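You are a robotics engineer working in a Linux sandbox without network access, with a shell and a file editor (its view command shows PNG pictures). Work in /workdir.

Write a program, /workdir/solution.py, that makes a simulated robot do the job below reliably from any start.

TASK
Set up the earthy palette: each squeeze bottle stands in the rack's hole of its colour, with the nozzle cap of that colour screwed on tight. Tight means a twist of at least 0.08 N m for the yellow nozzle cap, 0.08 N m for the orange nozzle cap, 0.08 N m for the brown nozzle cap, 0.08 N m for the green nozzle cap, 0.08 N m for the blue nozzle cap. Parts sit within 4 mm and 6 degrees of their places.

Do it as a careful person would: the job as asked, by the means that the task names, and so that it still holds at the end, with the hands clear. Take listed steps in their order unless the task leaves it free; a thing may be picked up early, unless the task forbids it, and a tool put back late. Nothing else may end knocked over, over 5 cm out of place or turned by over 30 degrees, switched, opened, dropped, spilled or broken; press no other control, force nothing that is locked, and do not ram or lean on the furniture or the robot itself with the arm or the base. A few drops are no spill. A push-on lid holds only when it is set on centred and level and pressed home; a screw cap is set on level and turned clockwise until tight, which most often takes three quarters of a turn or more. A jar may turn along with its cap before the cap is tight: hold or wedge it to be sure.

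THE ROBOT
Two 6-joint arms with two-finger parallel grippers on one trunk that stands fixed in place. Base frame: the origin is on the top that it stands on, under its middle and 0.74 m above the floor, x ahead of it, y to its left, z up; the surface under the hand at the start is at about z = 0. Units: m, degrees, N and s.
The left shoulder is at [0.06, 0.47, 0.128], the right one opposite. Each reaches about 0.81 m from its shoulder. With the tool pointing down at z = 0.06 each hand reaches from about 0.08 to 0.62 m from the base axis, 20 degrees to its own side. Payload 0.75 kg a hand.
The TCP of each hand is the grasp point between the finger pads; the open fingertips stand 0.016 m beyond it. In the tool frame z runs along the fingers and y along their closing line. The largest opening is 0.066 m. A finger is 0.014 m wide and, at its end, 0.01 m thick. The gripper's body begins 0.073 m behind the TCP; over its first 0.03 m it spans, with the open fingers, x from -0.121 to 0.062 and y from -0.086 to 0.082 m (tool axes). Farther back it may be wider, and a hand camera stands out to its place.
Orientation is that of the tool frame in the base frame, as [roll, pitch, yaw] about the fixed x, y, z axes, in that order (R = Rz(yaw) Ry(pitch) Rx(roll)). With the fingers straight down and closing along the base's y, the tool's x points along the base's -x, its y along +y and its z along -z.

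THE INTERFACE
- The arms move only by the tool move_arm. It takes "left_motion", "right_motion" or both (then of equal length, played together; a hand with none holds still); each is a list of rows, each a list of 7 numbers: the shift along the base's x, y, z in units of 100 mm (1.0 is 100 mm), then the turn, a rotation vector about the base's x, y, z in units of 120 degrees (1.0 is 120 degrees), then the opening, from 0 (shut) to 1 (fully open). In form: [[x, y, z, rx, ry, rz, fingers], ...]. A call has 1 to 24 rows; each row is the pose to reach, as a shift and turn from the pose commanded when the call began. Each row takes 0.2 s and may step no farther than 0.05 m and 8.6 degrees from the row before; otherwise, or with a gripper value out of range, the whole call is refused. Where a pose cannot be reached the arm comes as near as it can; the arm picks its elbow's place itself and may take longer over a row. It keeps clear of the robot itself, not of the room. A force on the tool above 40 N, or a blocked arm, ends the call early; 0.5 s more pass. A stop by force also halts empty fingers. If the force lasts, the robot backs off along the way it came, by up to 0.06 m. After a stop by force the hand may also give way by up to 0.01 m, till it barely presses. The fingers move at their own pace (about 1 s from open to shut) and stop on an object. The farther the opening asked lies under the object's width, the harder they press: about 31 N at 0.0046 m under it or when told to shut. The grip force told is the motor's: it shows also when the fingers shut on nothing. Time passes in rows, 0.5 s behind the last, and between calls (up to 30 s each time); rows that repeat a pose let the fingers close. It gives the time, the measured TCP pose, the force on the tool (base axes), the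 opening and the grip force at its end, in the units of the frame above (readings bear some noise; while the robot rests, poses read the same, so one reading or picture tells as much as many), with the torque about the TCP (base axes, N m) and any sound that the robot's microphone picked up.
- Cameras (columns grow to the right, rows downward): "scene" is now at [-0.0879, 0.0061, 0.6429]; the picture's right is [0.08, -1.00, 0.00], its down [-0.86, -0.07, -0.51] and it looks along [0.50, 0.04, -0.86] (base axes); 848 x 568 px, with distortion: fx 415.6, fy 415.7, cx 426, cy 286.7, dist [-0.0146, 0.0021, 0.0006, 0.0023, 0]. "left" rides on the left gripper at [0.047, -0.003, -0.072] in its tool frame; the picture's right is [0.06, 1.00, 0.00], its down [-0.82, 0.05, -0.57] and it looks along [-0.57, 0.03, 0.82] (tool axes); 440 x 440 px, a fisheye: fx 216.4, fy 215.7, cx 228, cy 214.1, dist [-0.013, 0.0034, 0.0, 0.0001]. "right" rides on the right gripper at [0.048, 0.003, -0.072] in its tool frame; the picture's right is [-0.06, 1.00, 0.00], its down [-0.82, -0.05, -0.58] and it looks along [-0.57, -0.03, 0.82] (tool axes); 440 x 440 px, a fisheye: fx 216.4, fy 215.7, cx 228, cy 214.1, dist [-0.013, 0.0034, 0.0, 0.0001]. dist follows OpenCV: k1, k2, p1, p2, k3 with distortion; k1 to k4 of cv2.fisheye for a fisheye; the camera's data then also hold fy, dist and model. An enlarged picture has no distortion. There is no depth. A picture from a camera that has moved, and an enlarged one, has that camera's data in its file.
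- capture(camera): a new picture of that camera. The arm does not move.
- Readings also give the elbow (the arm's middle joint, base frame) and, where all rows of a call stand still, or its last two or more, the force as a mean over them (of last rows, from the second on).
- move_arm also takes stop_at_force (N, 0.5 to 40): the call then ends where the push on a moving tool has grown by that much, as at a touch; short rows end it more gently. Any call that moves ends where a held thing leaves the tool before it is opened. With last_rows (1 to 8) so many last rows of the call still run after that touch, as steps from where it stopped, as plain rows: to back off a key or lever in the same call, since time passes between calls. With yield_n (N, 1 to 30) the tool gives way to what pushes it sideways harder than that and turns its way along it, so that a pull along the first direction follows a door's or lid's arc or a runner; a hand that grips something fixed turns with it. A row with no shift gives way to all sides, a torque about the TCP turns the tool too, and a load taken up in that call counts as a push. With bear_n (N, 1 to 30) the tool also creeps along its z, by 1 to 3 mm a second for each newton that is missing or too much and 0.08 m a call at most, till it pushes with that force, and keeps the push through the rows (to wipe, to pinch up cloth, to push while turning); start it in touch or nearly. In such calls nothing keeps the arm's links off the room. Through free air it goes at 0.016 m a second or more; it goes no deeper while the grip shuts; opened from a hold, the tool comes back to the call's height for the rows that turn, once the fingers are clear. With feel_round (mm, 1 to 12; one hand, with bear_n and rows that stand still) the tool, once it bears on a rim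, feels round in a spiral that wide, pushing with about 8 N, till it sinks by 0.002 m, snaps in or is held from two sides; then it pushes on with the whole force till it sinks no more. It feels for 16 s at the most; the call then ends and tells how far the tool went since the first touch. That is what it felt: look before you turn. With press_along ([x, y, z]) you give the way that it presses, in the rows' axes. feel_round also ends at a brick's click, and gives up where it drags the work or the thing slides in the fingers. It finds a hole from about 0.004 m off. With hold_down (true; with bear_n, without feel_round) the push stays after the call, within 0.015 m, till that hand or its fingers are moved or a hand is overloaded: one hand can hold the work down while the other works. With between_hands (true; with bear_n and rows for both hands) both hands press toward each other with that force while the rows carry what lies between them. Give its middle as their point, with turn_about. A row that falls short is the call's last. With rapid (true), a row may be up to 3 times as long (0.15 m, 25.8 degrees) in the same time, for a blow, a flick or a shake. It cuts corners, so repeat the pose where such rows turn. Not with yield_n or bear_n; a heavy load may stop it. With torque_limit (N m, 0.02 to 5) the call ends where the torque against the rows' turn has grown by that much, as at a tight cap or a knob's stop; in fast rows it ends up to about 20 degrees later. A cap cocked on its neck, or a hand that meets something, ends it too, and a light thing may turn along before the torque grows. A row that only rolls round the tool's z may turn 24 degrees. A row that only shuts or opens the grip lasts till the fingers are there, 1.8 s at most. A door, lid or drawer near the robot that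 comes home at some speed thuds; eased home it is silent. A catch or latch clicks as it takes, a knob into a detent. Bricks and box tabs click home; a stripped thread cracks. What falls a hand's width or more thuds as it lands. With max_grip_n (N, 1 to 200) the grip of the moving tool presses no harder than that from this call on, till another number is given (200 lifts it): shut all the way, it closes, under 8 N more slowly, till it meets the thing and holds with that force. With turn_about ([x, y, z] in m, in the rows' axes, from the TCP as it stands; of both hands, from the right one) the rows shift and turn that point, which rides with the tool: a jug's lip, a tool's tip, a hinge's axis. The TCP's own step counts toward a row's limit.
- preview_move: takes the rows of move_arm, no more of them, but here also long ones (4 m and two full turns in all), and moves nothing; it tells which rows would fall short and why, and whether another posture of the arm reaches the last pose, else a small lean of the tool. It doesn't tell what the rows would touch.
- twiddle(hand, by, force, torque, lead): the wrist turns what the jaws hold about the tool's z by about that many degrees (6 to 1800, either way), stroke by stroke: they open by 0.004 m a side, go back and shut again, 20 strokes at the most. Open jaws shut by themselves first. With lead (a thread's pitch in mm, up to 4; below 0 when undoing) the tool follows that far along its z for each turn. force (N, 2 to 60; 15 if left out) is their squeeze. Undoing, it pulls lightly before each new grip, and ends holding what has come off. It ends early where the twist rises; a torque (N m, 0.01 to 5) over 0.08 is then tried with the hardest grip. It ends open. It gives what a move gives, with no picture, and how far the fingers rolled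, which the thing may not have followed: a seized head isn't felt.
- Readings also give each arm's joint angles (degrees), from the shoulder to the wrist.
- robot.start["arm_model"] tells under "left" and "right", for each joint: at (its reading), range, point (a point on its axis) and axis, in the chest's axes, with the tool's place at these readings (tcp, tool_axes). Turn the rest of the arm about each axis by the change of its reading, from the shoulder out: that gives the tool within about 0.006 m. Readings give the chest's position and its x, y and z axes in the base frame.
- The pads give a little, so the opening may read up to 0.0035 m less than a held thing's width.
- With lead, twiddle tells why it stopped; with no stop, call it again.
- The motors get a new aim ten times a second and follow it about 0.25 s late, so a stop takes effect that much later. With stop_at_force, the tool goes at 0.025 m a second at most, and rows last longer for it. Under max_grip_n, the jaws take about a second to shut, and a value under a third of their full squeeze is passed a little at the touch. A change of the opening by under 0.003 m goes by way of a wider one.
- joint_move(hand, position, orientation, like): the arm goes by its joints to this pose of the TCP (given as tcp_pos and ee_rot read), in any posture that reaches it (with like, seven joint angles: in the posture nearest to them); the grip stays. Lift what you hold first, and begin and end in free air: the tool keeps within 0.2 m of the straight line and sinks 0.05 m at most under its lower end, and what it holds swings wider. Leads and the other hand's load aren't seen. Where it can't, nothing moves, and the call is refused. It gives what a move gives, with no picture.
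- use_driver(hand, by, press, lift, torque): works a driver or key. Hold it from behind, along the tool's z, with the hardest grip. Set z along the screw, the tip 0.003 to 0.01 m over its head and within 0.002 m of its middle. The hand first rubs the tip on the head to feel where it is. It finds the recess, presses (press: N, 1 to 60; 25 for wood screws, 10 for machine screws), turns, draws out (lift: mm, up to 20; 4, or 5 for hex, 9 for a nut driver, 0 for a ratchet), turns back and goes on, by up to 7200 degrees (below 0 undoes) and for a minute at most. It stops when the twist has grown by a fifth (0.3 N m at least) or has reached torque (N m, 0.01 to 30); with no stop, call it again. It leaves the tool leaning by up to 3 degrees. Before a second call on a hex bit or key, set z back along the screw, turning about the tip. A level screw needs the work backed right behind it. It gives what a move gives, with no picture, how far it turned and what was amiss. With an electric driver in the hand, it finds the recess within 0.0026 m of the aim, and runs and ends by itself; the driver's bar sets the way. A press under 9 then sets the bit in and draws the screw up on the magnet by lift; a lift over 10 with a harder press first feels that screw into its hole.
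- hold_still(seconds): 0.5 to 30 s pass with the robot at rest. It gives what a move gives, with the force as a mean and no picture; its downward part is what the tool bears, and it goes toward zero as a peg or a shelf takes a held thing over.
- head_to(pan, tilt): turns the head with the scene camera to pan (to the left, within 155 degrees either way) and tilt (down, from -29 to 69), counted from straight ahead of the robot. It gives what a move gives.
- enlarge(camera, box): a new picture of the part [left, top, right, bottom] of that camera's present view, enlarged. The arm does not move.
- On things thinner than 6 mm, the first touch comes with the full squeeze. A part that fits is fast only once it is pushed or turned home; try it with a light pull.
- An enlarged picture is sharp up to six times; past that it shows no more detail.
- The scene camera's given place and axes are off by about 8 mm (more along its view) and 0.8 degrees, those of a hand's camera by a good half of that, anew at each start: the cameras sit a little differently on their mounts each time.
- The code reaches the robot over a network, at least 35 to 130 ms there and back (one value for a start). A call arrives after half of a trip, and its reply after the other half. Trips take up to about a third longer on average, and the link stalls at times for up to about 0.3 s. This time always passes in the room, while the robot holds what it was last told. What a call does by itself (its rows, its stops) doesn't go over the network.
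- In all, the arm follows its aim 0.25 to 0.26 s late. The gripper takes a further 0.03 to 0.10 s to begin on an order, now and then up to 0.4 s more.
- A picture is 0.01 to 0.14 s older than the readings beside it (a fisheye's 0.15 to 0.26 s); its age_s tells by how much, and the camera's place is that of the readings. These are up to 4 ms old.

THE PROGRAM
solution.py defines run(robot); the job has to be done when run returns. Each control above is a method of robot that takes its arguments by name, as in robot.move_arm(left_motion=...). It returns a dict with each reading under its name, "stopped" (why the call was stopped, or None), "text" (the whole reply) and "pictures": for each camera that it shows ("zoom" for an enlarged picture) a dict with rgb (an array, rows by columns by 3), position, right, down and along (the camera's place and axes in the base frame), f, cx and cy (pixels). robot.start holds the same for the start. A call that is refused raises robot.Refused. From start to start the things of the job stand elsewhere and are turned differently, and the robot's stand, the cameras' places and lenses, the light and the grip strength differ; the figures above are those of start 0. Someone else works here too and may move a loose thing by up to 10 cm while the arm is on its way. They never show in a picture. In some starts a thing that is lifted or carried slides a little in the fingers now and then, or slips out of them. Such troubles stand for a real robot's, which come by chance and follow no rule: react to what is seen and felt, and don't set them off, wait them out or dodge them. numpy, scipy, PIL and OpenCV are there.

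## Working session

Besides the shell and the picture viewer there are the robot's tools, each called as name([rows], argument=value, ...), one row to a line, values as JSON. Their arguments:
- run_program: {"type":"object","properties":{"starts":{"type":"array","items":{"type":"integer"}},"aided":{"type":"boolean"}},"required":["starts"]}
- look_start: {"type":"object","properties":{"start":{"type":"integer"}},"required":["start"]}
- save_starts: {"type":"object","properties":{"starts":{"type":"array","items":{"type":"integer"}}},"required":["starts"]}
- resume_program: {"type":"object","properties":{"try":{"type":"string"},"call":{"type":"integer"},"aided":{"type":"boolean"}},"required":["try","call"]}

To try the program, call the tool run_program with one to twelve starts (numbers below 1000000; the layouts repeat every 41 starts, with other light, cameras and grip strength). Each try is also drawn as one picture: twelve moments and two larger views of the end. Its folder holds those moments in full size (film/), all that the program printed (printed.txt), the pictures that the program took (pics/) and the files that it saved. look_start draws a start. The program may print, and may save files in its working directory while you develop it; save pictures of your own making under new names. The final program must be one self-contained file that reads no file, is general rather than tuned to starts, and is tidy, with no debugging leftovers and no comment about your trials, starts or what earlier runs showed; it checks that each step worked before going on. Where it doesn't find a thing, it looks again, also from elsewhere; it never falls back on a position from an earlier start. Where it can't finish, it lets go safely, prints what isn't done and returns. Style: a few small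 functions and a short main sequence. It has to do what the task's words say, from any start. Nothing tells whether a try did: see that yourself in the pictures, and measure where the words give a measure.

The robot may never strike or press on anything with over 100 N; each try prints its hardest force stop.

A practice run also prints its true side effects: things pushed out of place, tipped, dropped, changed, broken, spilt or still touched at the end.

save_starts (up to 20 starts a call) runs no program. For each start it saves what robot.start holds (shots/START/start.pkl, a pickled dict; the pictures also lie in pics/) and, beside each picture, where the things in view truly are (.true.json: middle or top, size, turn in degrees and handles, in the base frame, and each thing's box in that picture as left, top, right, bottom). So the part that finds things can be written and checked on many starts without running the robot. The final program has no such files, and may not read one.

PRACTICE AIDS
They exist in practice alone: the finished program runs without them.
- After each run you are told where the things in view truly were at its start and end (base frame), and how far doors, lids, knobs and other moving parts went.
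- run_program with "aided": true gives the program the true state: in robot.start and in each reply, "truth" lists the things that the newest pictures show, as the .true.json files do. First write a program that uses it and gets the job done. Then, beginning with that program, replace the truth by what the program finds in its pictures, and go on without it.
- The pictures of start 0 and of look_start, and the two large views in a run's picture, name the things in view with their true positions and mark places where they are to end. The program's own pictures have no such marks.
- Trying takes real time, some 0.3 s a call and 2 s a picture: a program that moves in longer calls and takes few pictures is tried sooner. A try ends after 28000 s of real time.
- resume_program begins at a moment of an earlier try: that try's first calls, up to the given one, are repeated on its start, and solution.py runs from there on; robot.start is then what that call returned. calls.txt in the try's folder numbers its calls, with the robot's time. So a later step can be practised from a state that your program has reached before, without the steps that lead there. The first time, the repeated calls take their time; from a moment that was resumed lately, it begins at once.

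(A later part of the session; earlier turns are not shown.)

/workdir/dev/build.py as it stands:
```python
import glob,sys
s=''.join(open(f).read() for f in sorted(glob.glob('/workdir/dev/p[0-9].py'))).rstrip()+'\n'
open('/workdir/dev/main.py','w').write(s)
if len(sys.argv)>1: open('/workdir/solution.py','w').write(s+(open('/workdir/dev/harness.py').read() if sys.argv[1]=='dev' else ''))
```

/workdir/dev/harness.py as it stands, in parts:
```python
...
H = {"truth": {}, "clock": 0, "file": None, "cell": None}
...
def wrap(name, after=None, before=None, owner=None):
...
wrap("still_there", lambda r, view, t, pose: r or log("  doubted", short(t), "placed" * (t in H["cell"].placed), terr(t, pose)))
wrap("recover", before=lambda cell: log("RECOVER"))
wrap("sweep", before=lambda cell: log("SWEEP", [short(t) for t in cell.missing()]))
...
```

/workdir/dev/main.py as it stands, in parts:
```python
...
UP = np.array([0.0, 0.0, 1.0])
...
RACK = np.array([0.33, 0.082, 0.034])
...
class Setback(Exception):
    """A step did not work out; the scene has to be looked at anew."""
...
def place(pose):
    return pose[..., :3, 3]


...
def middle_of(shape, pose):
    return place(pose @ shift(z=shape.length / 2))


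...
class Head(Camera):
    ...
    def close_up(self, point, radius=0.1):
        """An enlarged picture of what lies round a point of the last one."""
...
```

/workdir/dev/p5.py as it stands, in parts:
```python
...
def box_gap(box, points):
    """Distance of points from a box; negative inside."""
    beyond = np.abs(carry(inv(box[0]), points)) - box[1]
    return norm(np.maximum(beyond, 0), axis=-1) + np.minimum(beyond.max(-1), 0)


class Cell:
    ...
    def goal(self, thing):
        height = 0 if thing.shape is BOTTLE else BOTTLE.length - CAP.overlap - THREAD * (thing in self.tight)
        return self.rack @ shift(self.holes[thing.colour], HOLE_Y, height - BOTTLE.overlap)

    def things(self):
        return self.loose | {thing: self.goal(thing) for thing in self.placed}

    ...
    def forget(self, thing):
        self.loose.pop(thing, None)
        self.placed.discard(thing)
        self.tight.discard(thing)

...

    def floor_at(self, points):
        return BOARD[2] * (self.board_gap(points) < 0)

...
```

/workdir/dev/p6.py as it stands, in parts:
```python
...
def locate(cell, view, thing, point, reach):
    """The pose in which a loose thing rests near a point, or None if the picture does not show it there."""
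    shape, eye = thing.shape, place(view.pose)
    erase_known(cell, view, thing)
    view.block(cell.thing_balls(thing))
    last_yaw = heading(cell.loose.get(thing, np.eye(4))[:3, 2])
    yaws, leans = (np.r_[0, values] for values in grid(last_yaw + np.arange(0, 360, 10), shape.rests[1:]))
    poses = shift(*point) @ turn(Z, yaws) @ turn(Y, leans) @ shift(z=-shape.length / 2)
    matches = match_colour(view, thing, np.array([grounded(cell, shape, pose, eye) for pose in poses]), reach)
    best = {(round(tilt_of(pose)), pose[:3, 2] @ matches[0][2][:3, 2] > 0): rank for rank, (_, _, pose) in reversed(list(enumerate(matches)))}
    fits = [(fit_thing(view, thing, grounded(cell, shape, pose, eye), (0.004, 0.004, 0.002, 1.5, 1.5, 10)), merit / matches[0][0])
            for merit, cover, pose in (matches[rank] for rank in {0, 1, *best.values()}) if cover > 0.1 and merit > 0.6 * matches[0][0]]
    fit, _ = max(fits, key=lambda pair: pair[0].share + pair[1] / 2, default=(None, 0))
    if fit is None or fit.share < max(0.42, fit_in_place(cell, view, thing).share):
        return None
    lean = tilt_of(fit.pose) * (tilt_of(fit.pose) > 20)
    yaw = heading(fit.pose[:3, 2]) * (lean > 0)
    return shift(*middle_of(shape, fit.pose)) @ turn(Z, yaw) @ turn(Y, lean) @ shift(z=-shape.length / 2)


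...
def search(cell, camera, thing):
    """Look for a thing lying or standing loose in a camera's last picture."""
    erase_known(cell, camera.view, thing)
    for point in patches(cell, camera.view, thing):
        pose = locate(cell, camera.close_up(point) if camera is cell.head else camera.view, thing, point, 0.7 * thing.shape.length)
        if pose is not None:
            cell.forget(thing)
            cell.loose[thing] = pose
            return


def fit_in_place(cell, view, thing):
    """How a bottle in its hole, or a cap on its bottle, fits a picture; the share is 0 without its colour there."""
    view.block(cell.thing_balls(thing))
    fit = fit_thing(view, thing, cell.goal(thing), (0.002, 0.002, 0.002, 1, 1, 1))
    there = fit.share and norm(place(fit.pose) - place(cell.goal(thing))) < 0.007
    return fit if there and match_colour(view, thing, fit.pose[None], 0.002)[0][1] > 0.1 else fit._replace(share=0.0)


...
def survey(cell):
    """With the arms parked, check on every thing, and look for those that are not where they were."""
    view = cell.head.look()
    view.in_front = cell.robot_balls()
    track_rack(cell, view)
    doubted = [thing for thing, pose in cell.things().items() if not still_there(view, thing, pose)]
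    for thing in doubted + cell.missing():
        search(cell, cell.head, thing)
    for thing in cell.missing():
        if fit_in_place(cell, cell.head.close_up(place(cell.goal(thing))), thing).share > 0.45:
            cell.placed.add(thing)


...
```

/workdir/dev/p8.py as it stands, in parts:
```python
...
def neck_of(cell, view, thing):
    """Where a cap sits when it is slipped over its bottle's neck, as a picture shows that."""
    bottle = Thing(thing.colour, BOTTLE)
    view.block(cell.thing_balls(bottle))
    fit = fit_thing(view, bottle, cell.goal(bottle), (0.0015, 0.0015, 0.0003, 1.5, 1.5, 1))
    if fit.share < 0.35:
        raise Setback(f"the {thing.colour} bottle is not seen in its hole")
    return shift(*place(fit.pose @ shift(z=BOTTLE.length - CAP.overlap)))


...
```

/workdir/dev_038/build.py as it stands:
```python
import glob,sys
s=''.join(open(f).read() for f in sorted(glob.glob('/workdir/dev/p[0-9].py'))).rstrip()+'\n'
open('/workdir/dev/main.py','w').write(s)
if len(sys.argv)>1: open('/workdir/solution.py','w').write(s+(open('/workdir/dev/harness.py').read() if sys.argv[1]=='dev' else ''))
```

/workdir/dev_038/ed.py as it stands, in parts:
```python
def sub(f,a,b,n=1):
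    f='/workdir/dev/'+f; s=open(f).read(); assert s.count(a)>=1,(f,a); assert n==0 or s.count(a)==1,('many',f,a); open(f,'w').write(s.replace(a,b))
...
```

run_program(starts=[65,70,140,85,47,52,55,60,63,105], aided=true)

```text
start 65: the program ran to its end; ended at 950 s after 531 calls; force stops 0; side effects: none; picture: runs/039_start65/film.png
truly, at the start (base frame, m): paint bottle rack middle [0.339, 0.005, 0.031], turned -90.0 degrees; yellow squeeze bottle middle [0.424, 0.074, 0.065], turned -89.0 degrees; orange squeeze bottle middle [0.555, 0.298, 0.051], turned -150.0 degrees; brown squeeze bottle middle [0.397, 0.46, 0.02], turned 1.0 degrees; green squeeze bottle middle [0.238, 0.107, 0.065], turned 176.0 degrees; blue squeeze bottle middle [0.343, 0.456, 0.051], turned 121.0 degrees; yellow nozzle cap middle [0.348, -0.36, 0.037], turned -79.0 degrees; orange nozzle cap middle [0.467, -0.317, 0.037], turned 92.0 degrees; brown nozzle cap middle [0.145, -0.188, 0.011], turned -105.0 degrees; green nozzle cap middle [0.484, -0.095, 0.037], turned 49.0 degrees; blue nozzle cap middle [0.352, -0.275, 0.037], turned 94.0 degrees; bottle work board middle [0.346, 0.005, 0.007], turned -90.0 degrees; palette leaflet middle [0.634, 0.033, 0.133], turned -89.0 degrees
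truly, at the end (base frame, m): paint bottle rack middle [0.339, 0.004, 0.031], turned -90.0 degrees; yellow squeeze bottle middle [0.346, 0.131, 0.073], turned -177.0 degrees; orange squeeze bottle middle [0.347, 0.068, 0.073], turned -157.0 degrees; brown squeeze bottle middle [0.347, 0.005, 0.073], turned 46.0 degrees; green squeeze bottle middle [0.346, -0.06, 0.073], turned 145.0 degrees; blue squeeze bottle middle [0.346, -0.125, 0.073], turned -136.0 degrees; yellow nozzle cap middle [0.346, 0.131, 0.133], turned -95.0 degrees; orange nozzle cap middle [0.347, 0.068, 0.133], turned 133.0 degrees; brown nozzle cap middle [0.347, 0.005, 0.133], turned 147.0 degrees; green nozzle cap middle [0.346, -0.06, 0.133], turned 45.0 degrees; blue nozzle cap middle [0.346, -0.125, 0.133], turned -25.0 degrees
Done.

start 70: the program ran to its end; ended at 957 s after 535 calls; force stops 0; side effects: none; picture: runs/039_start70/film.png
truly, at the start (base frame, m): paint bottle rack middle [0.335, 0.01, 0.031], turned 83.0 degrees; yellow squeeze bottle middle [0.346, 0.358, 0.065], turned -88.0 degrees; orange squeeze bottle middle [0.478, 0.172, 0.065], turned -78.0 degrees; brown squeeze bottle middle [0.197, 0.167, 0.065], turned -73.0 degrees; green squeeze bottle middle [0.572, 0.448, 0.02], turned 92.0 degrees; blue squeeze bottle middle [0.327, 0.46, 0.051], turned -143.0 degrees; yellow nozzle cap middle [0.431, -0.129, 0.037], turned 55.0 degrees; orange nozzle cap middle [0.216, -0.131, 0.037], turned -112.0 degrees; brown nozzle cap middle [0.365, -0.314, 0.037], turned 88.0 degrees; green nozzle cap middle [0.467, -0.329, 0.037], turned -89.0 degrees; blue nozzle cap middle [0.494, -0.156, 0.037], turned 80.0 degrees; bottle work board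 middle [0.352, 0.02, 0.007], turned -89.0 degrees; palette leaflet middle [0.635, 0.022, 0.133], turned -89.0 degrees
truly, at the end (base frame, m): paint bottle rack middle [0.336, 0.008, 0.031], turned 83.0 degrees; yellow squeeze bottle middle [0.314, -0.119, 0.073], turned 165.0 degrees; orange squeeze bottle middle [0.322, -0.056, 0.073], turned -98.0 degrees; brown squeeze bottle middle [0.33, 0.009, 0.073], turned 42.0 degrees; green squeeze bottle middle [0.337, 0.073, 0.073], turned 37.0 degrees; blue squeeze bottle middle [0.345, 0.136, 0.073], turned 150.0 degrees; yellow nozzle cap middle [0.314, -0.119, 0.133], turned 50.0 degrees; orange nozzle cap middle [0.322, -0.056, 0.133], turned 132.0 degrees; brown nozzle cap middle [0.33, 0.009, 0.133], turned 86.0 degrees; green nozzle cap middle [0.337, 0.073, 0.133], turned -135.0 degrees; blue nozzle cap middle [0.345, 0.136, 0.133], turned 85.0 degrees
Setback: the left arm was stopped: stopped in row 6 (left hand): the held thing left the tool; the commanded pose is now the measured one
Done.

start 140: the program ran to its end; ended at 1215 s after 604 calls; force stops 0; side effects: none; picture: runs/039_start140/film.png
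truly, at the start (base frame, m): paint bottle rack middle [0.302, -0.002, 0.031], turned -90.0 degrees; yellow squeeze bottle middle [0.178, 0.297, 0.065], turned 43.0 degrees; orange squeeze bottle middle [0.114, 0.16, 0.051], turned 42.0 degrees; brown squeeze bottle middle [0.434, 0.392, 0.051], turned 166.0 degrees; green squeeze bottle middle [0.198, 0.443, 0.02], turned -22.0 degrees; blue squeeze bottle middle [0.414, -0.019, 0.065], turned -99.0 degrees; yellow nozzle cap middle [0.188, -0.185, 0.037], turned 74.0 degrees; orange nozzle cap middle [0.375, -0.091, 0.037], turned 114.0 degrees; brown nozzle cap middle [0.105, -0.063, 0.011], turned 102.0 degrees; green nozzle cap middle [0.515, -0.353, 0.011], turned -69.0 degrees; blue nozzle cap middle [0.414, -0.336, 0.037], turned 102.0 degrees; bottle work board middle [0.309, -0.002, 0.007], turned -90.0 degrees; palette leaflet middle [0.582, 0.006, 0.133], turned -90.0 degrees
truly, at the end (base frame, m): paint bottle rack middle [0.302, -0.002, 0.031], turned -90.0 degrees; yellow squeeze bottle middle [0.308, 0.127, 0.073], turned 30.0 degrees; orange squeeze bottle middle [0.308, 0.063, 0.073], turned 49.0 degrees; brown squeeze bottle middle [0.31, -0.003, 0.073], turned 113.0 degrees; green squeeze bottle middle [0.31, -0.065, 0.073], turned 131.0 degrees; blue squeeze bottle middle [0.31, -0.13, 0.073], turned -130.0 degrees; yellow nozzle cap middle [0.308, 0.127, 0.133], turned 121.0 degrees; orange nozzle cap middle [0.308, 0.063, 0.133], turned 35.0 degrees; brown nozzle cap middle [0.31, -0.003, 0.133], turned -18.0 degrees; green nozzle cap middle [0.31, -0.065, 0.133], turned -53.0 degrees; blue nozzle cap middle [0.31, -0.13, 0.133], turned 66.0 degrees
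Done.

start 85: the program ran to its end; ended at 1041 s after 538 calls; force stops 0; side effects: none; picture: runs/039_start85/film.png
truly, at the start (base frame, m): paint bottle rack middle [0.318, 0.028, 0.031], turned 134.0 degrees; yellow squeeze bottle middle [0.59, 0.295, 0.02], turned -90.0 degrees; orange squeeze bottle middle [0.291, 0.443, 0.02], turned -3.0 degrees; brown squeeze bottle middle [0.349, 0.297, 0.065], turned -41.0 degrees; green squeeze bottle middle [0.485, 0.446, 0.02], turned -18.0 degrees; blue squeeze bottle middle [0.416, 0.241, 0.065], turned 61.0 degrees; yellow nozzle cap middle [0.322, -0.289, 0.037], turned -104.0 degrees; orange nozzle cap middle [0.305, -0.354, 0.037], turned -36.0 degrees; brown nozzle cap middle [0.552, -0.355, 0.014], turned 88.0 degrees; green nozzle cap middle [0.377, -0.211, 0.037], turned -153.0 degrees; blue nozzle cap middle [0.21, -0.242, 0.037], turned 136.0 degrees; bottle work board middle [0.352, -0.014, 0.007], turned -91.0 degrees; palette leaflet middle [0.627, -0.052, 0.133], turned -90.0 degrees
truly, at the end (base frame, m): paint bottle rack middle [0.317, 0.027, 0.031], turned 134.0 degrees; yellow squeeze bottle middle [0.401, -0.071, 0.073], turned 40.0 degrees; orange squeeze bottle middle [0.356, -0.025, 0.073], turned 178.0 degrees; brown squeeze bottle middle [0.312, 0.023, 0.073], turned -87.0 degrees; green squeeze bottle middle [0.267, 0.068, 0.073], turned 60.0 degrees; blue squeeze bottle middle [0.223, 0.115, 0.073], turned -20.0 degrees; yellow nozzle cap middle [0.401, -0.071, 0.133], turned -128.0 degrees; orange nozzle cap middle [0.356, -0.025, 0.133], turned -38.0 degrees; brown nozzle cap middle [0.312, 0.023, 0.133], turned -7.0 degrees; green nozzle cap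 middle [0.267, 0.068, 0.133], turned -126.0 degrees; blue nozzle cap middle [0.223, 0.115, 0.133], turned 118.0 degrees; folded yellow t-shirt middle [0.209, 0.739, 0.031], turned -89.0 degrees; folded yellow t-shirt middle [0.201, 0.742, 0.01], turned -91.0 degrees
Done.

start 47: the program ran to its end; ended at 947 s after 525 calls; force stops 0; side effects: none; picture: runs/039_start47/film.png
truly, at the start (base frame, m): paint bottle rack middle [0.331, -0.067, 0.031], turned -102.0 degrees; yellow squeeze bottle middle [0.347, 0.228, 0.065], turned -19.0 degrees; orange squeeze bottle middle [0.238, 0.248, 0.065], turned 129.0 degrees; brown squeeze bottle middle [0.088, 0.264, 0.02], turned 92.0 degrees; green squeeze bottle middle [0.549, 0.303, 0.02], turned 89.0 degrees; blue squeeze bottle middle [0.171, 0.135, 0.065], turned -60.0 degrees; yellow nozzle cap middle [0.076, -0.237, 0.011], turned -152.0 degrees; orange nozzle cap middle [0.328, -0.293, 0.037], turned 152.0 degrees; brown nozzle cap middle [0.169, -0.145, 0.037], turned 75.0 degrees; green nozzle cap middle [0.444, 0.015, 0.037], turned -165.0 degrees; blue nozzle cap middle [0.224, -0.272, 0.037], turned 110.0 degrees; bottle work board middle [0.309, -0.002, 0.007], turned -90.0 degrees; palette leaflet middle [0.577, -0.002, 0.133], turned -90.0 degrees
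truly, at the end (base frame, m): paint bottle rack middle [0.33, -0.067, 0.031], turned -102.0 degrees; yellow squeeze bottle middle [0.362, 0.057, 0.073], turned -29.0 degrees; orange squeeze bottle middle [0.35, -0.007, 0.073], turned 140.0 degrees; brown squeeze bottle middle [0.336, -0.069, 0.073], turned -151.0 degrees; green squeeze bottle middle [0.323, -0.132, 0.073], turned 42.0 degrees; blue squeeze bottle middle [0.31, -0.195, 0.073], turned -72.0 degrees; yellow nozzle cap middle [0.362, 0.057, 0.133], turned -158.0 degrees; orange nozzle cap middle [0.35, -0.007, 0.133], turned -125.0 degrees; brown nozzle cap middle [0.336, -0.069, 0.133], turned 39.0 degrees; green nozzle cap middle [0.323, -0.132, 0.133], turned 74.0 degrees; blue nozzle cap middle [0.31, -0.195, 0.133], turned 61.0 degrees
Setback: the left arm was stopped: stopped in row 6 (left hand): the held thing left the tool; the commanded pose is now the measured one
Done.

start 52: the program ran to its end; ended at 962 s after 506 calls; force stops 0; side effects: none; picture: runs/039_start52/film.png
truly, at the start (base frame, m): paint bottle rack middle [0.352, -0.052, 0.031], turned -90.0 degrees; yellow squeeze bottle middle [0.368, 0.272, 0.065], turned 180.0 degrees; orange squeeze bottle middle [0.213, -0.133, 0.065], turned 167.0 degrees; brown squeeze bottle middle [0.445, 0.104, 0.065], turned 112.0 degrees; green squeeze bottle middle [0.319, 0.343, 0.051], turned 157.0 degrees; blue squeeze bottle middle [0.212, 0.177, 0.065], turned 167.0 degrees; yellow nozzle cap middle [0.571, -0.351, 0.011], turned 32.0 degrees; orange nozzle cap middle [0.49, -0.072, 0.037], turned 0.0 degrees; brown nozzle cap middle [0.301, -0.38, 0.037], turned 94.0 degrees; green nozzle cap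 middle [0.251, -0.439, 0.023], turned 54.0 degrees; blue nozzle cap middle [0.264, -0.228, 0.037], turned -91.0 degrees; orange tray middle [0.454, 0.797, 0.015], turned -90.0 degrees; folded yellow t-shirt middle [0.209, 0.739, 0.031], turned -89.0 degrees; folded yellow t-shirt middle [0.201, 0.742, 0.01], turned -91.0 degrees; bottle work board middle [0.359, -0.052, 0.007], turned -90.0 degrees
truly, at the end (base frame, m): paint bottle rack middle [0.352, -0.052, 0.031], turned -90.0 degrees; yellow squeeze bottle middle [0.36, 0.076, 0.073], turned 133.0 degrees; orange squeeze bottle middle [0.358, 0.014, 0.073], turned 80.0 degrees; brown squeeze bottle middle [0.358, -0.051, 0.073], turned 172.0 degrees; green squeeze bottle middle [0.359, -0.114, 0.073], turned 170.0 degrees; blue squeeze bottle middle [0.358, -0.179, 0.073], turned 145.0 degrees; yellow nozzle cap middle [0.36, 0.076, 0.133], turned -21.0 degrees; orange nozzle cap middle [0.358, 0.014, 0.133], turned 48.0 degrees; brown nozzle cap middle [0.358, -0.051, 0.133], turned 106.0 degrees; green nozzle cap middle [0.359, -0.114, 0.133], turned 6.0 degrees; blue nozzle cap middle [0.358, -0.179, 0.133], turned -53.0 degrees; folded yellow t-shirt middle [0.209, 0.739, 0.031], turned -89.0 degrees; folded yellow t-shirt middle [0.201, 0.742, 0.01], turned -91.0 degrees
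Setback: something is in the way of the left hand
Done.

start 55: the program ran to its end; ended at 481 s after 227 calls; force stops 0; side effects: none; picture: runs/039_start55/film.png
truly, at the start (base frame, m): paint bottle rack middle [0.34, 0.142, 0.031], turned -75.0 degrees; yellow squeeze bottle middle [0.398, 0.485, 0.02], turned 179.0 degrees; orange squeeze bottle middle [0.315, 0.364, 0.065], turned -173.0 degrees; brown squeeze bottle middle [0.465, 0.192, 0.065], turned -67.0 degrees; green squeeze bottle middle [0.172, 0.196, 0.051], turned -172.0 degrees; blue squeeze bottle middle [0.27, 0.496, 0.02], turned 1.0 degrees; yellow nozzle cap middle [0.425, -0.067, 0.037], turned 92.0 degrees; orange nozzle cap middle [0.218, -0.06, 0.037], turned -68.0 degrees; brown nozzle cap middle [0.348, -0.382, 0.011], turned 74.0 degrees; green nozzle cap middle [0.412, -0.372, 0.011], turned -164.0 degrees; blue nozzle cap middle [0.311, -0.371, 0.014], turned -1.0 degrees; bottle work board middle [0.359, 0.048, 0.007], turned -90.0 degrees; palette leaflet middle [0.627, 0.048, 0.133], turned -90.0 degrees
truly, at the end (base frame, m): paint bottle rack middle [0.34, 0.142, 0.031], turned -75.0 degrees; yellow squeeze bottle middle [0.314, 0.267, 0.073], turned -78.0 degrees; orange squeeze bottle middle [0.331, 0.207, 0.073], turned 174.0 degrees; brown squeeze bottle middle [0.347, 0.144, 0.073], turned -82.0 degrees; green squeeze bottle middle [0.363, 0.083, 0.073], turned -176.0 degrees; blue squeeze bottle middle [0.27, 0.496, 0.02], turned 1.0 degrees; yellow nozzle cap middle [0.425, -0.067, 0.037], turned 92.0 degrees; orange nozzle cap middle [0.218, -0.06, 0.037], turned -68.0 degrees; brown nozzle cap middle [0.348, -0.382, 0.011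], turned 74.0 degrees; green nozzle cap middle [0.412, -0.372, 0.011], turned -164.0 degrees; blue nozzle cap middle [0.311, -0.371, 0.014], turned -1.0 degrees; bottle work board middle [0.359, 0.048, 0.007], turned -90.0 degrees; palette leaflet middle [0.627, 0.048, 0.133], turned -90.0 degrees
Setback: the brown bottle is no longer there
Setback: the brown bottle is no longer there
Setback: the brown bottle is no longer there
Setback: the brown bottle is no longer there
Setback: the brown bottle is no longer there
Setback: the brown bottle is no longer there
Setback: the brown bottle is no longer there
Setback: the brown bottle is no longer there
Setback: the brown bottle is no longer there
Setback: the brown bottle is no longer there
CRASH RuntimeError: too many setbacks

start 60: the program ran to its end; ended at 1060 s after 617 calls; force stops 0; side effects: none; picture: runs/039_start60/film.png
truly, at the start (base frame, m): paint bottle rack middle [0.238, 0.176, 0.031], turned 2.0 degrees; yellow squeeze bottle middle [0.49, 0.391, 0.051], turned 173.0 degrees; orange squeeze bottle middle [0.221, 0.305, 0.065], turned -52.0 degrees; brown squeeze bottle middle [0.328, 0.308, 0.065], turned -38.0 degrees; green squeeze bottle middle [0.318, 0.413, 0.065], turned 120.0 degrees; blue squeeze bottle middle [0.551, 0.322, 0.02], turned 89.0 degrees; yellow nozzle cap middle [0.327, -0.348, 0.023], turned -7.0 degrees; orange nozzle cap middle [0.424, -0.277, 0.037], turned -69.0 degrees; brown nozzle cap middle [0.311, -0.247, 0.037], turned 176.0 degrees; green nozzle cap middle [0.341, -0.017, 0.037], turned -163.0 degrees; blue nozzle cap middle [0.522, -0.265, 0.011], turned -64.0 degrees; bottle work board middle [0.309, 0.048, 0.007], turned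 -90.0 degrees; palette leaflet middle [0.579, 0.036, 0.133], turned -91.0 degrees
truly, at the end (base frame, m): paint bottle rack middle [0.24, 0.177, 0.031], turned 1.0 degrees; yellow squeeze bottle middle [0.112, 0.182, 0.073], turned 178.0 degrees; orange squeeze bottle middle [0.176, 0.184, 0.073], turned -136.0 degrees; brown squeeze bottle middle [0.239, 0.185, 0.073], turned -127.0 degrees; green squeeze bottle middle [0.304, 0.186, 0.073], turned 49.0 degrees; blue squeeze bottle middle [0.367, 0.188, 0.073], turned 161.0 degrees; yellow nozzle cap middle [0.112, 0.182, 0.133], turned 74.0 degrees; orange nozzle cap middle [0.176, 0.184, 0.133], turned -99.0 degrees; brown nozzle cap middle [0.239, 0.185, 0.133], turned 135.0 degrees; green nozzle cap middle [0.304, 0.186, 0.133], turned 163.0 degrees; blue nozzle cap middle [0.367, 0.188, 0.133], turned -89.0 degrees
Setback: the blue cap is no longer there
Done.

start 63: the program ran to its end; ended at 1078 s after 587 calls; force stops 0; side effects: none; picture: runs/039_start63/film.png
truly, at the start (base frame, m): paint bottle rack middle [0.352, -0.052, 0.031], turned -90.0 degrees; yellow squeeze bottle middle [0.487, 0.067, 0.065], turned -160.0 degrees; orange squeeze bottle middle [0.235, -0.031, 0.065], turned 63.0 degrees; brown squeeze bottle middle [0.274, 0.162, 0.065], turned 88.0 degrees; green squeeze bottle middle [0.218, 0.259, 0.065], turned 20.0 degrees; blue squeeze bottle middle [0.608, 0.29, 0.02], turned -95.0 degrees; yellow nozzle cap middle [0.457, -0.306, 0.037], turned 34.0 degrees; orange nozzle cap middle [0.281, -0.374, 0.037], turned 139.0 degrees; brown nozzle cap middle [0.15, -0.356, 0.011], turned 156.0 degrees; green nozzle cap middle [0.44, 0.004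, 0.037], turned -46.0 degrees; blue nozzle cap middle [0.269, -0.451, 0.023], turned 82.0 degrees; folded yellow t-shirt middle [0.209, 0.739, 0.031], turned -89.0 degrees; orange tray middle [0.454, 0.797, 0.015], turned -90.0 degrees; folded yellow t-shirt middle [0.2, 0.742, 0.01], turned -91.0 degrees; bottle work board middle [0.359, -0.052, 0.007], turned -90.0 degrees
truly, at the end (base frame, m): paint bottle rack middle [0.352, -0.052, 0.031], turned -90.0 degrees; yellow squeeze bottle middle [0.36, 0.077, 0.073], turned 132.0 degrees; orange squeeze bottle middle [0.358, 0.013, 0.073], turned 51.0 degrees; brown squeeze bottle middle [0.358, -0.051, 0.073], turned 94.0 degrees; green squeeze bottle middle [0.358, -0.117, 0.073], turned 134.0 degrees; blue squeeze bottle middle [0.359, -0.179, 0.073], turned -82.0 degrees; yellow nozzle cap middle [0.36, 0.077, 0.133], turned 120.0 degrees; orange nozzle cap middle [0.358, 0.013, 0.133], turned -154.0 degrees; brown nozzle cap middle [0.358, -0.051, 0.133], turned 118.0 degrees; green nozzle cap middle [0.358, -0.117, 0.133], turned 116.0 degrees; blue nozzle cap middle [0.359, -0.179, 0.133], turned 30.0 degrees; folded yellow t-shirt middle [0.209, 0.739, 0.031], turned -89.0 degrees
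Done.

start 105: the program ran to its end; ended at 914 s after 541 calls; force stops 0; side effects: none; picture: runs/039_start105/film.png
truly, at the start (base frame, m): paint bottle rack middle [0.323, -0.027, 0.031], turned 97.0 degrees; yellow squeeze bottle middle [0.209, 0.491, 0.02], turned -1.0 degrees; orange squeeze bottle middle [0.253, 0.236, 0.065], turned -14.0 degrees; brown squeeze bottle middle [0.531, 0.401, 0.051], turned 135.0 degrees; green squeeze bottle middle [0.221, 0.155, 0.065], turned -59.0 degrees; blue squeeze bottle middle [0.391, 0.366, 0.065], turned 132.0 degrees; yellow nozzle cap middle [0.193, 0.065, 0.037], turned -141.0 degrees; orange nozzle cap middle [0.433, 0.075, 0.037], turned 65.0 degrees; brown nozzle cap middle [0.443, -0.072, 0.037], turned 138.0 degrees; green nozzle cap middle [0.222, -0.262, 0.037], turned 178.0 degrees; blue nozzle cap middle [0.483, -0.203, 0.037], turned 100.0 degrees; bottle work board middle [0.342, 0.052, 0.007], turned -91.0 degrees; palette leaflet middle [0.634, 0.036, 0.133], turned -89.0 degrees
truly, at the end (base frame, m): paint bottle rack middle [0.322, -0.027, 0.031], turned 97.0 degrees; yellow squeeze bottle middle [0.33, -0.156, 0.073], turned -151.0 degrees; orange squeeze bottle middle [0.322, -0.092, 0.073], turned -137.0 degrees; brown squeeze bottle middle [0.315, -0.028, 0.073], turned 42.0 degrees; green squeeze bottle middle [0.306, 0.037, 0.073], turned -93.0 degrees; blue squeeze bottle middle [0.299, 0.1, 0.073], turned 65.0 degrees; yellow nozzle cap middle [0.33, -0.156, 0.133], turned 88.0 degrees; orange nozzle cap middle [0.322, -0.092, 0.133], turned -27.0 degrees; brown nozzle cap middle [0.315, -0.028, 0.133], turned 94.0 degrees; green nozzle cap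 middle [0.306, 0.037, 0.133], turned 162.0 degrees; blue nozzle cap middle [0.299, 0.1, 0.133], turned 82.0 degrees
Done.
```

```bash
cd /workdir/runs; awk '$1>130 && $1<345' 039_start55/log.txt | cut -c1-140 | head -50; grep "doubted" 039*/log.txt | grep -v start55 | cut -c10-100 | awk '{print $1,$4,$5}' | sed 's/log.txt://' | uniq -c | head -40; grep -B4 -A6 "in the way" 039_start52/log.txt | cut -c1-140
```

```text
 151   locate orB [-0.8 -0.3  0.1] tilt 0/0 v024
 161    hold [ 0.3 -0.6  0.6] tilt 1/0 pinch [-0.8  0.1 15.4] [ -0.4   0.1 -57.3] True v025
 169    sink True [0.7 0.4 0.3] 
 175 MOVE brB left cost 2.1 home lean 0 tilts [0. 0.] real 287
 181   locate brB [-0.1  0.5  1.4] tilt 0/0 v026
 192    hold [ 0.9 -0.9  0.3] tilt 0/0 pinch [-0.1 -0.2  9.9] [ -0.1   0.1 -57.3] True v027
 200    sink True [0.2 0.2 0.7] 
 206   doubted brB placed [0.4 0.4 0. ] tilt 0/0
 206   locate brB [ 2.6  0.8 -4. ] tilt 0/0 v028
 206 MOVE brB left cost 2.1 home lean 0 tilts [0. 0.] real 337
 214   locate brB NONE v029
 214   doubted brB  [ 2.6  0.8 -4. ] tilt 0/0
 214   locate brB NONE v030
 214   locate brB NONE v031
 214 SETBACK the brown bottle is no longer there
 214 RECOVER
 222   locate brB [ 2.5  0.7 -3.8] tilt 0/0 v032
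 222 MOVE brB left cost 2.1 home lean 0 tilts [0. 0.] real 362
 232   locate brB NONE v033
 232   doubted brB  [ 2.5  0.7 -3.8] tilt 0/0
 232 SETBACK the brown bottle is no longer there
 232 RECOVER
 240   locate brB [ 2.5  0.7 -3.8] tilt 0/0 v034
 240 MOVE grB left cost 2.3 home lean 0 tilts [0. 0.] real 388
 247   locate grB [ 0.3 -1.3 -0. ] tilt 0/0 v035
 256    hold [ 1.  -1.6  0.6] tilt 2/0 pinch [-1.8  0.7  9.3] [  1.9   0.7 -57.3] True v036
 266    sink True [ 0.2 -2.   1. ] 
 272   doubted brB  [ 2.5  0.7 -3.8] tilt 0/0
 272   locate brB NONE v037
 272 MOVE brB left cost 2.3 home lean 0 tilts [10. 10.] real 441
 281   locate brB NONE v038
 281   doubted brB  [ 2.5  0.7 -3.8] tilt 0/0
 281   locate brB NONE v039
 281 SETBACK the brown bottle is no longer there
 281 RECOVER
 289   locate brB [ 2.1  0.7 -3.6] tilt 0/0 v040
 289 MOVE brB left cost 2.3 home lean 0 tilts [0. 0.] real 465
 298   locate brB NONE v041
 298   doubted brB  [ 2.1  0.7 -3.6] tilt 0/0
 298   locate brB NONE v042
 298   locate brB NONE v043
 298   locate brB NONE v044
 298 SETBACK the brown bottle is no longer there
 298 RECOVER
 308   locate brB [ 2.6  0.8 -4. ] tilt 0/0 v045
 308 MOVE brB left cost 2.6 home lean 0 tilts [0. 0.] real 494
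 315   locate brB NONE v046
 315   doubted brB  [ 2.6  0.8 -4. ] tilt 0/0
 315 SETBACK the brown bottle is no longer there
 315 RECOVER
      3 105/ yeB placed
      1 105/ brB placed
      1 105/ yeB placed
      1 105/ brB placed
      1 105/ yeB placed
      1 105/ brB placed
      1 105/ orB placed
      1 105/ yeB placed
      1 105/ brB placed
      1 105/ orB placed
      1 105/ yeB placed
      1 105/ brB placed
      1 105/ orB placed
      1 105/ yeB placed
      1 105/ brB placed
      1 105/ orB placed
      1 105/ grB placed
      1 105/ yeB placed
      1 105/ brB placed
      1 105/ orB placed
      1 105/ grB placed
      1 105/ yeB placed
      1 105/ brB placed
      1 105/ orB placed
      1 105/ grB placed
      1 105/ yeB placed
      1 105/ brB placed
      1 105/ orB placed
      1 105/ grB placed
      1 105/ yeB placed
      1 105/ brB placed
      1 105/ blB placed
      1 105/ orB placed
      1 105/ grB placed
      1 105/ yeB placed
      1 105/ brB placed
      1 105/ blB placed
      1 140/ orC [-0.7
      1 140/ orC [-0.4
      1 140/ blB placed
 689   doubted brB placed [ 1.9 -0.4  0. ] tilt 0/0
 689   doubted grB placed [ 0.  -0.4  0. ] tilt 0/0
 689 TIGHTEN orC rel 40.0
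 695    in place orC 0.77 v047
 702 SETBACK something is in the way of the left hand
 702 RECOVER
 710   doubted blB placed [ 0.3 -0.3  0. ] tilt 0/0
 710   doubted orB placed [1.7 0.6 0. ] tilt 0/0
 710   doubted brB placed [ 1.9 -0.3  0. ] tilt 0/0
 710   doubted grB placed [ 0.1 -0.3  0. ] tilt 0/0
 710 TIGHTEN orC rel 40.0
```

```bash
cd /workdir/runs; awk '$2>690 && $2<706' 039_start52/trace.txt | cut -c1-150; awk '$2>712 && $2<730' 039_start52/trace.txt | cut -c1-150; grep -c "sink False" 039*/log.txt | cut -d: -f2 | xargs; grep "doubted" 039*/log.txt | grep -v "start55\|placed" | awk '{print $1,$4}' | uniq -c | xargs
```

```text
363 695.4 l 20 [368.5  26.  197.5] q [ 54.4  41.4  32.5   2.3 103.4 161.9] F [-17.3, 25.6, -12.4] T [0.02, 0.07, -0.05] w 42.1 
365 697.2 l 2 [363.5  21.8 194.2] q [ 55.2  41.8  32.5   1.8 103.3 162.6] F [-16.9, 25.0, -11.5] T [-0.18, -0.05, -0.06] w 42.1 
366 698.8 l 5 [363.7  20.4 135.7] q [ 55.3  45.5  36.9   1.8 100.6 162.6] F [4.2, -5.0, 8.5] T [0.41, 0.15, -0.02] w 42.1 
367 699.9 l 2 [363.9  20.9 133.5] q [ 55.2  45.6  37.2   1.9 100.4 162.6] F [15.5, -24.0, 5.6] T [0.09, -0.08, 0.08] w 42.1 
368 700.7 l 1 [363.9  21.  133.5] q [ 55.2  45.6  37.2   1.9 100.4 162.6] F [18.6, -27.1, 4.8] T [-0.04, -0.14, 0.03] w 42.1 
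369 701.5 l 1 [363.1  22.4 131.4] q [ 55.2  45.5  37.8   1.9 100.4 162.2] F [21.7, -30.5, 6.1] T [0.11, 0.17, 0.0] w 42.1 
370 703.5 l 7 [364.9  21.7 203.1] q [ 55.2  41.2  31.7   1.7 103.4 162.1] F [12.6, -18.9, 5.1] T [0.12, 0.23, -0.05] w 42.1 
375 716.0 l 20 [364.4  22.5 189.3] q [ 55.1  41.8  33.3   1.9 102.9 162.2] F [-5.2, 8.4, -0.8] T [0.4, 0.16, -0.03] w 42.1 
377 717.9 l 3 [363.5  22.2 198.6] q [ 55.2  42.1  31.    1.8 104.3 162.4] F [-8.7, 12.8, -12.7] T [-0.44, -0.16, -0.06] w 42.1 
378 719.2 l 3 [363.7  21.4 191.7] q [ 55.3  42.3  32.1   1.8 103.6 162.8] F [0.4, -0.1, 4.2] T [0.04, 0.06, 0.01] w 42.1 
379 720.2 l 2 [362.8  21.8 191.4] q [ 55.2  42.3  32.1   2.  103.9 162.5] F [5.6, -8.9, -0.1] T [-0.35, -0.33, 0.09] w 42.1 
380 721.2 l 2 [363.8  22.1 189.8] q [ 55.2  41.9  33.1   1.9 103.1 162.4] F [20.9, -31.7, 10.9] T [0.3, 0.32, -0.01] w 42.1 
381 723.1 l 6 [364.9  23.4 139.3] q [ 55.1  44.7  37.8   1.7 100.4 162.3] F [4.2, -5.4, 8.1] T [0.31, 0.22, -0.02] w 42.1 
382 724.1 l 2 [363.6  22.4 135.5] q [ 55.2  44.8  38.3   1.7  99.9 162.5] F [6.1, -7.6, 7.3] T [0.36, 0.32, -0.01] w 42.1 
383 725.3 l 1 [363.3  22.1 135.2] q [ 55.2  44.9  38.3   1.8  99.9 162.5] F [-2.5, 5.1, 2.2] T [0.01, -0.23, 0.03] w 27.0 
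384 726.5 l 3 [363.2  22.2 135.1] q [ 55.2  44.8  38.4   1.9  99.9 162.5] F [2.7, -4.1, 19.0] T [-0.03, -0.31, 0.03] w 27.0 
0 0 0 0 0 2 0 0 3 2
6 039_start140/log.txt: orC 1 039_start140/log.txt: grC 1 039_start140/log.txt:1023 [5.5 1 039_start140/log.txt:1086 [ 1 039_start140/log.txt:1130 [-2.5 1 039_start47/log.txt: yeC 1 039_start60/log.txt: yeC 3 039_start60/log.txt: blC 1 039_start65/log.txt: brC 1 039_start70/log.txt: grB 1 039_start85/log.txt: brC
```

```bash
cd /workdir/dev; cat > e5.py <<'EOF'
from ed import *
sub('p6.py','doubted = [thing for thing, pose in cell.things().items() if','doubted = [thing for thing, pose in cell.loose.items() if')
sub('p6.py','''check on every thing, and look for those that are not where they were."""''','''check on the loose things, and look for all that are not where they were."""''')
sub('p6.py','''            cell.forget(thing)
            cell.loose[thing] = pose
''','''            cell.loose[thing] = pose
''')
sub('p6.py','''    if fit is None or fit.share < max(0.42, fit_in_place(cell, view, thing).share):
        return None
''','''    if fit is None or cell.over_rack(middle_of(shape, fit.pose)) or fit.share < max(0.42, fit_in_place(cell, view, thing).share):
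        return None
''')
sub('p5.py','''    def floor_at(''','''    def over_rack(self, point):
        return box_gap((self.rack, RACK / 2 + UP), point[None])[0] < 0

    def floor_at(''')
sub('p8.py','''    if fit.share < 0.35:
        raise Setback(f"the {thing.colour} bottle is not seen''','''    if fit.share < 0.35:
        cell.forget(bottle)
        raise Setback(f"the {thing.colour} bottle is not seen''')
sub('harness.py','wrap("recover"','''def audit(r, cell):
    new = cell.placed - H.setdefault("audited", set())
    H["audited"] |= new
    for t in new:
        fit_in_place(cell, cell.head.close_up(place(cell.goal(t))), t)
wrap("survey", audit)
wrap("recover"''')
EOF
python e5.py; python build.py; grep -n "board_gap\|floor_at" p*.py | head -20; sed -n 1,30p ../runs/039_start140/log.txt | grep -c . ; grep -B1 -A2 "doubted orC" ../runs/039_start140/log.txt | grep -v placed | cut -c1-100 | head -12
```

```text
p5.py:56:    def board_gap(self, points):
p5.py:63:    def floor_at(self, points):
p5.py:64:        return BOARD[2] * (self.board_gap(points) < 0)
p6.py:18:    return on_board if cell.floor_at(middle_of(shape, on_board)) else slid_to_height(shape, pose, eye, rise)
p7.py:123:    usable = (gaps > room + 0.025) & (np.abs(cell.board_gap(points)) > room + 0.008)
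p7.py:124:    points[:, 2] = cell.floor_at(points)
p8.py:101:    spot = middle_of(thing.shape, move.target) * [1, 1, 0] + UP * cell.floor_at(place(move.target))
p9.py:60:            arm.line(shift(z=-np.min(load[:, 2] - load[:, 3] - cell.floor_at(load[:, :3]))) @ arm.tool, 0.15, 0.0)
30
 353    sink True [0.6 0.6 2. ] 
 361   doubted orC  [-0.7 -0.6  0.4] tilt 0/0
 361   locate orC [-0.4 -0.6 -0. ] tilt 0/0 v037
 361 MOVE blC right cost 2.1 home lean 0 tilts [0. 0.] real 577
--
 384    sink True [1.1 0.9 1. ] true rel [ 0.  0. 66.] tilts 0 0
 390   doubted orC  [-0.4 -0.6 -0. ] tilt 0/0
 390   locate orC [-0.5 -0.6 -0. ] tilt 0/0 v040
--
 442 TIGHT blC rel 164.0
 444   doubted orC  [-0.5 -0.6 -0. ] tilt 0/0
 444   locate orC [-0.6 -0.7  0. ] tilt 0/0 v042
```

```bash
cd /workdir/dev; python build.py dev
```

```text
(no output)
```

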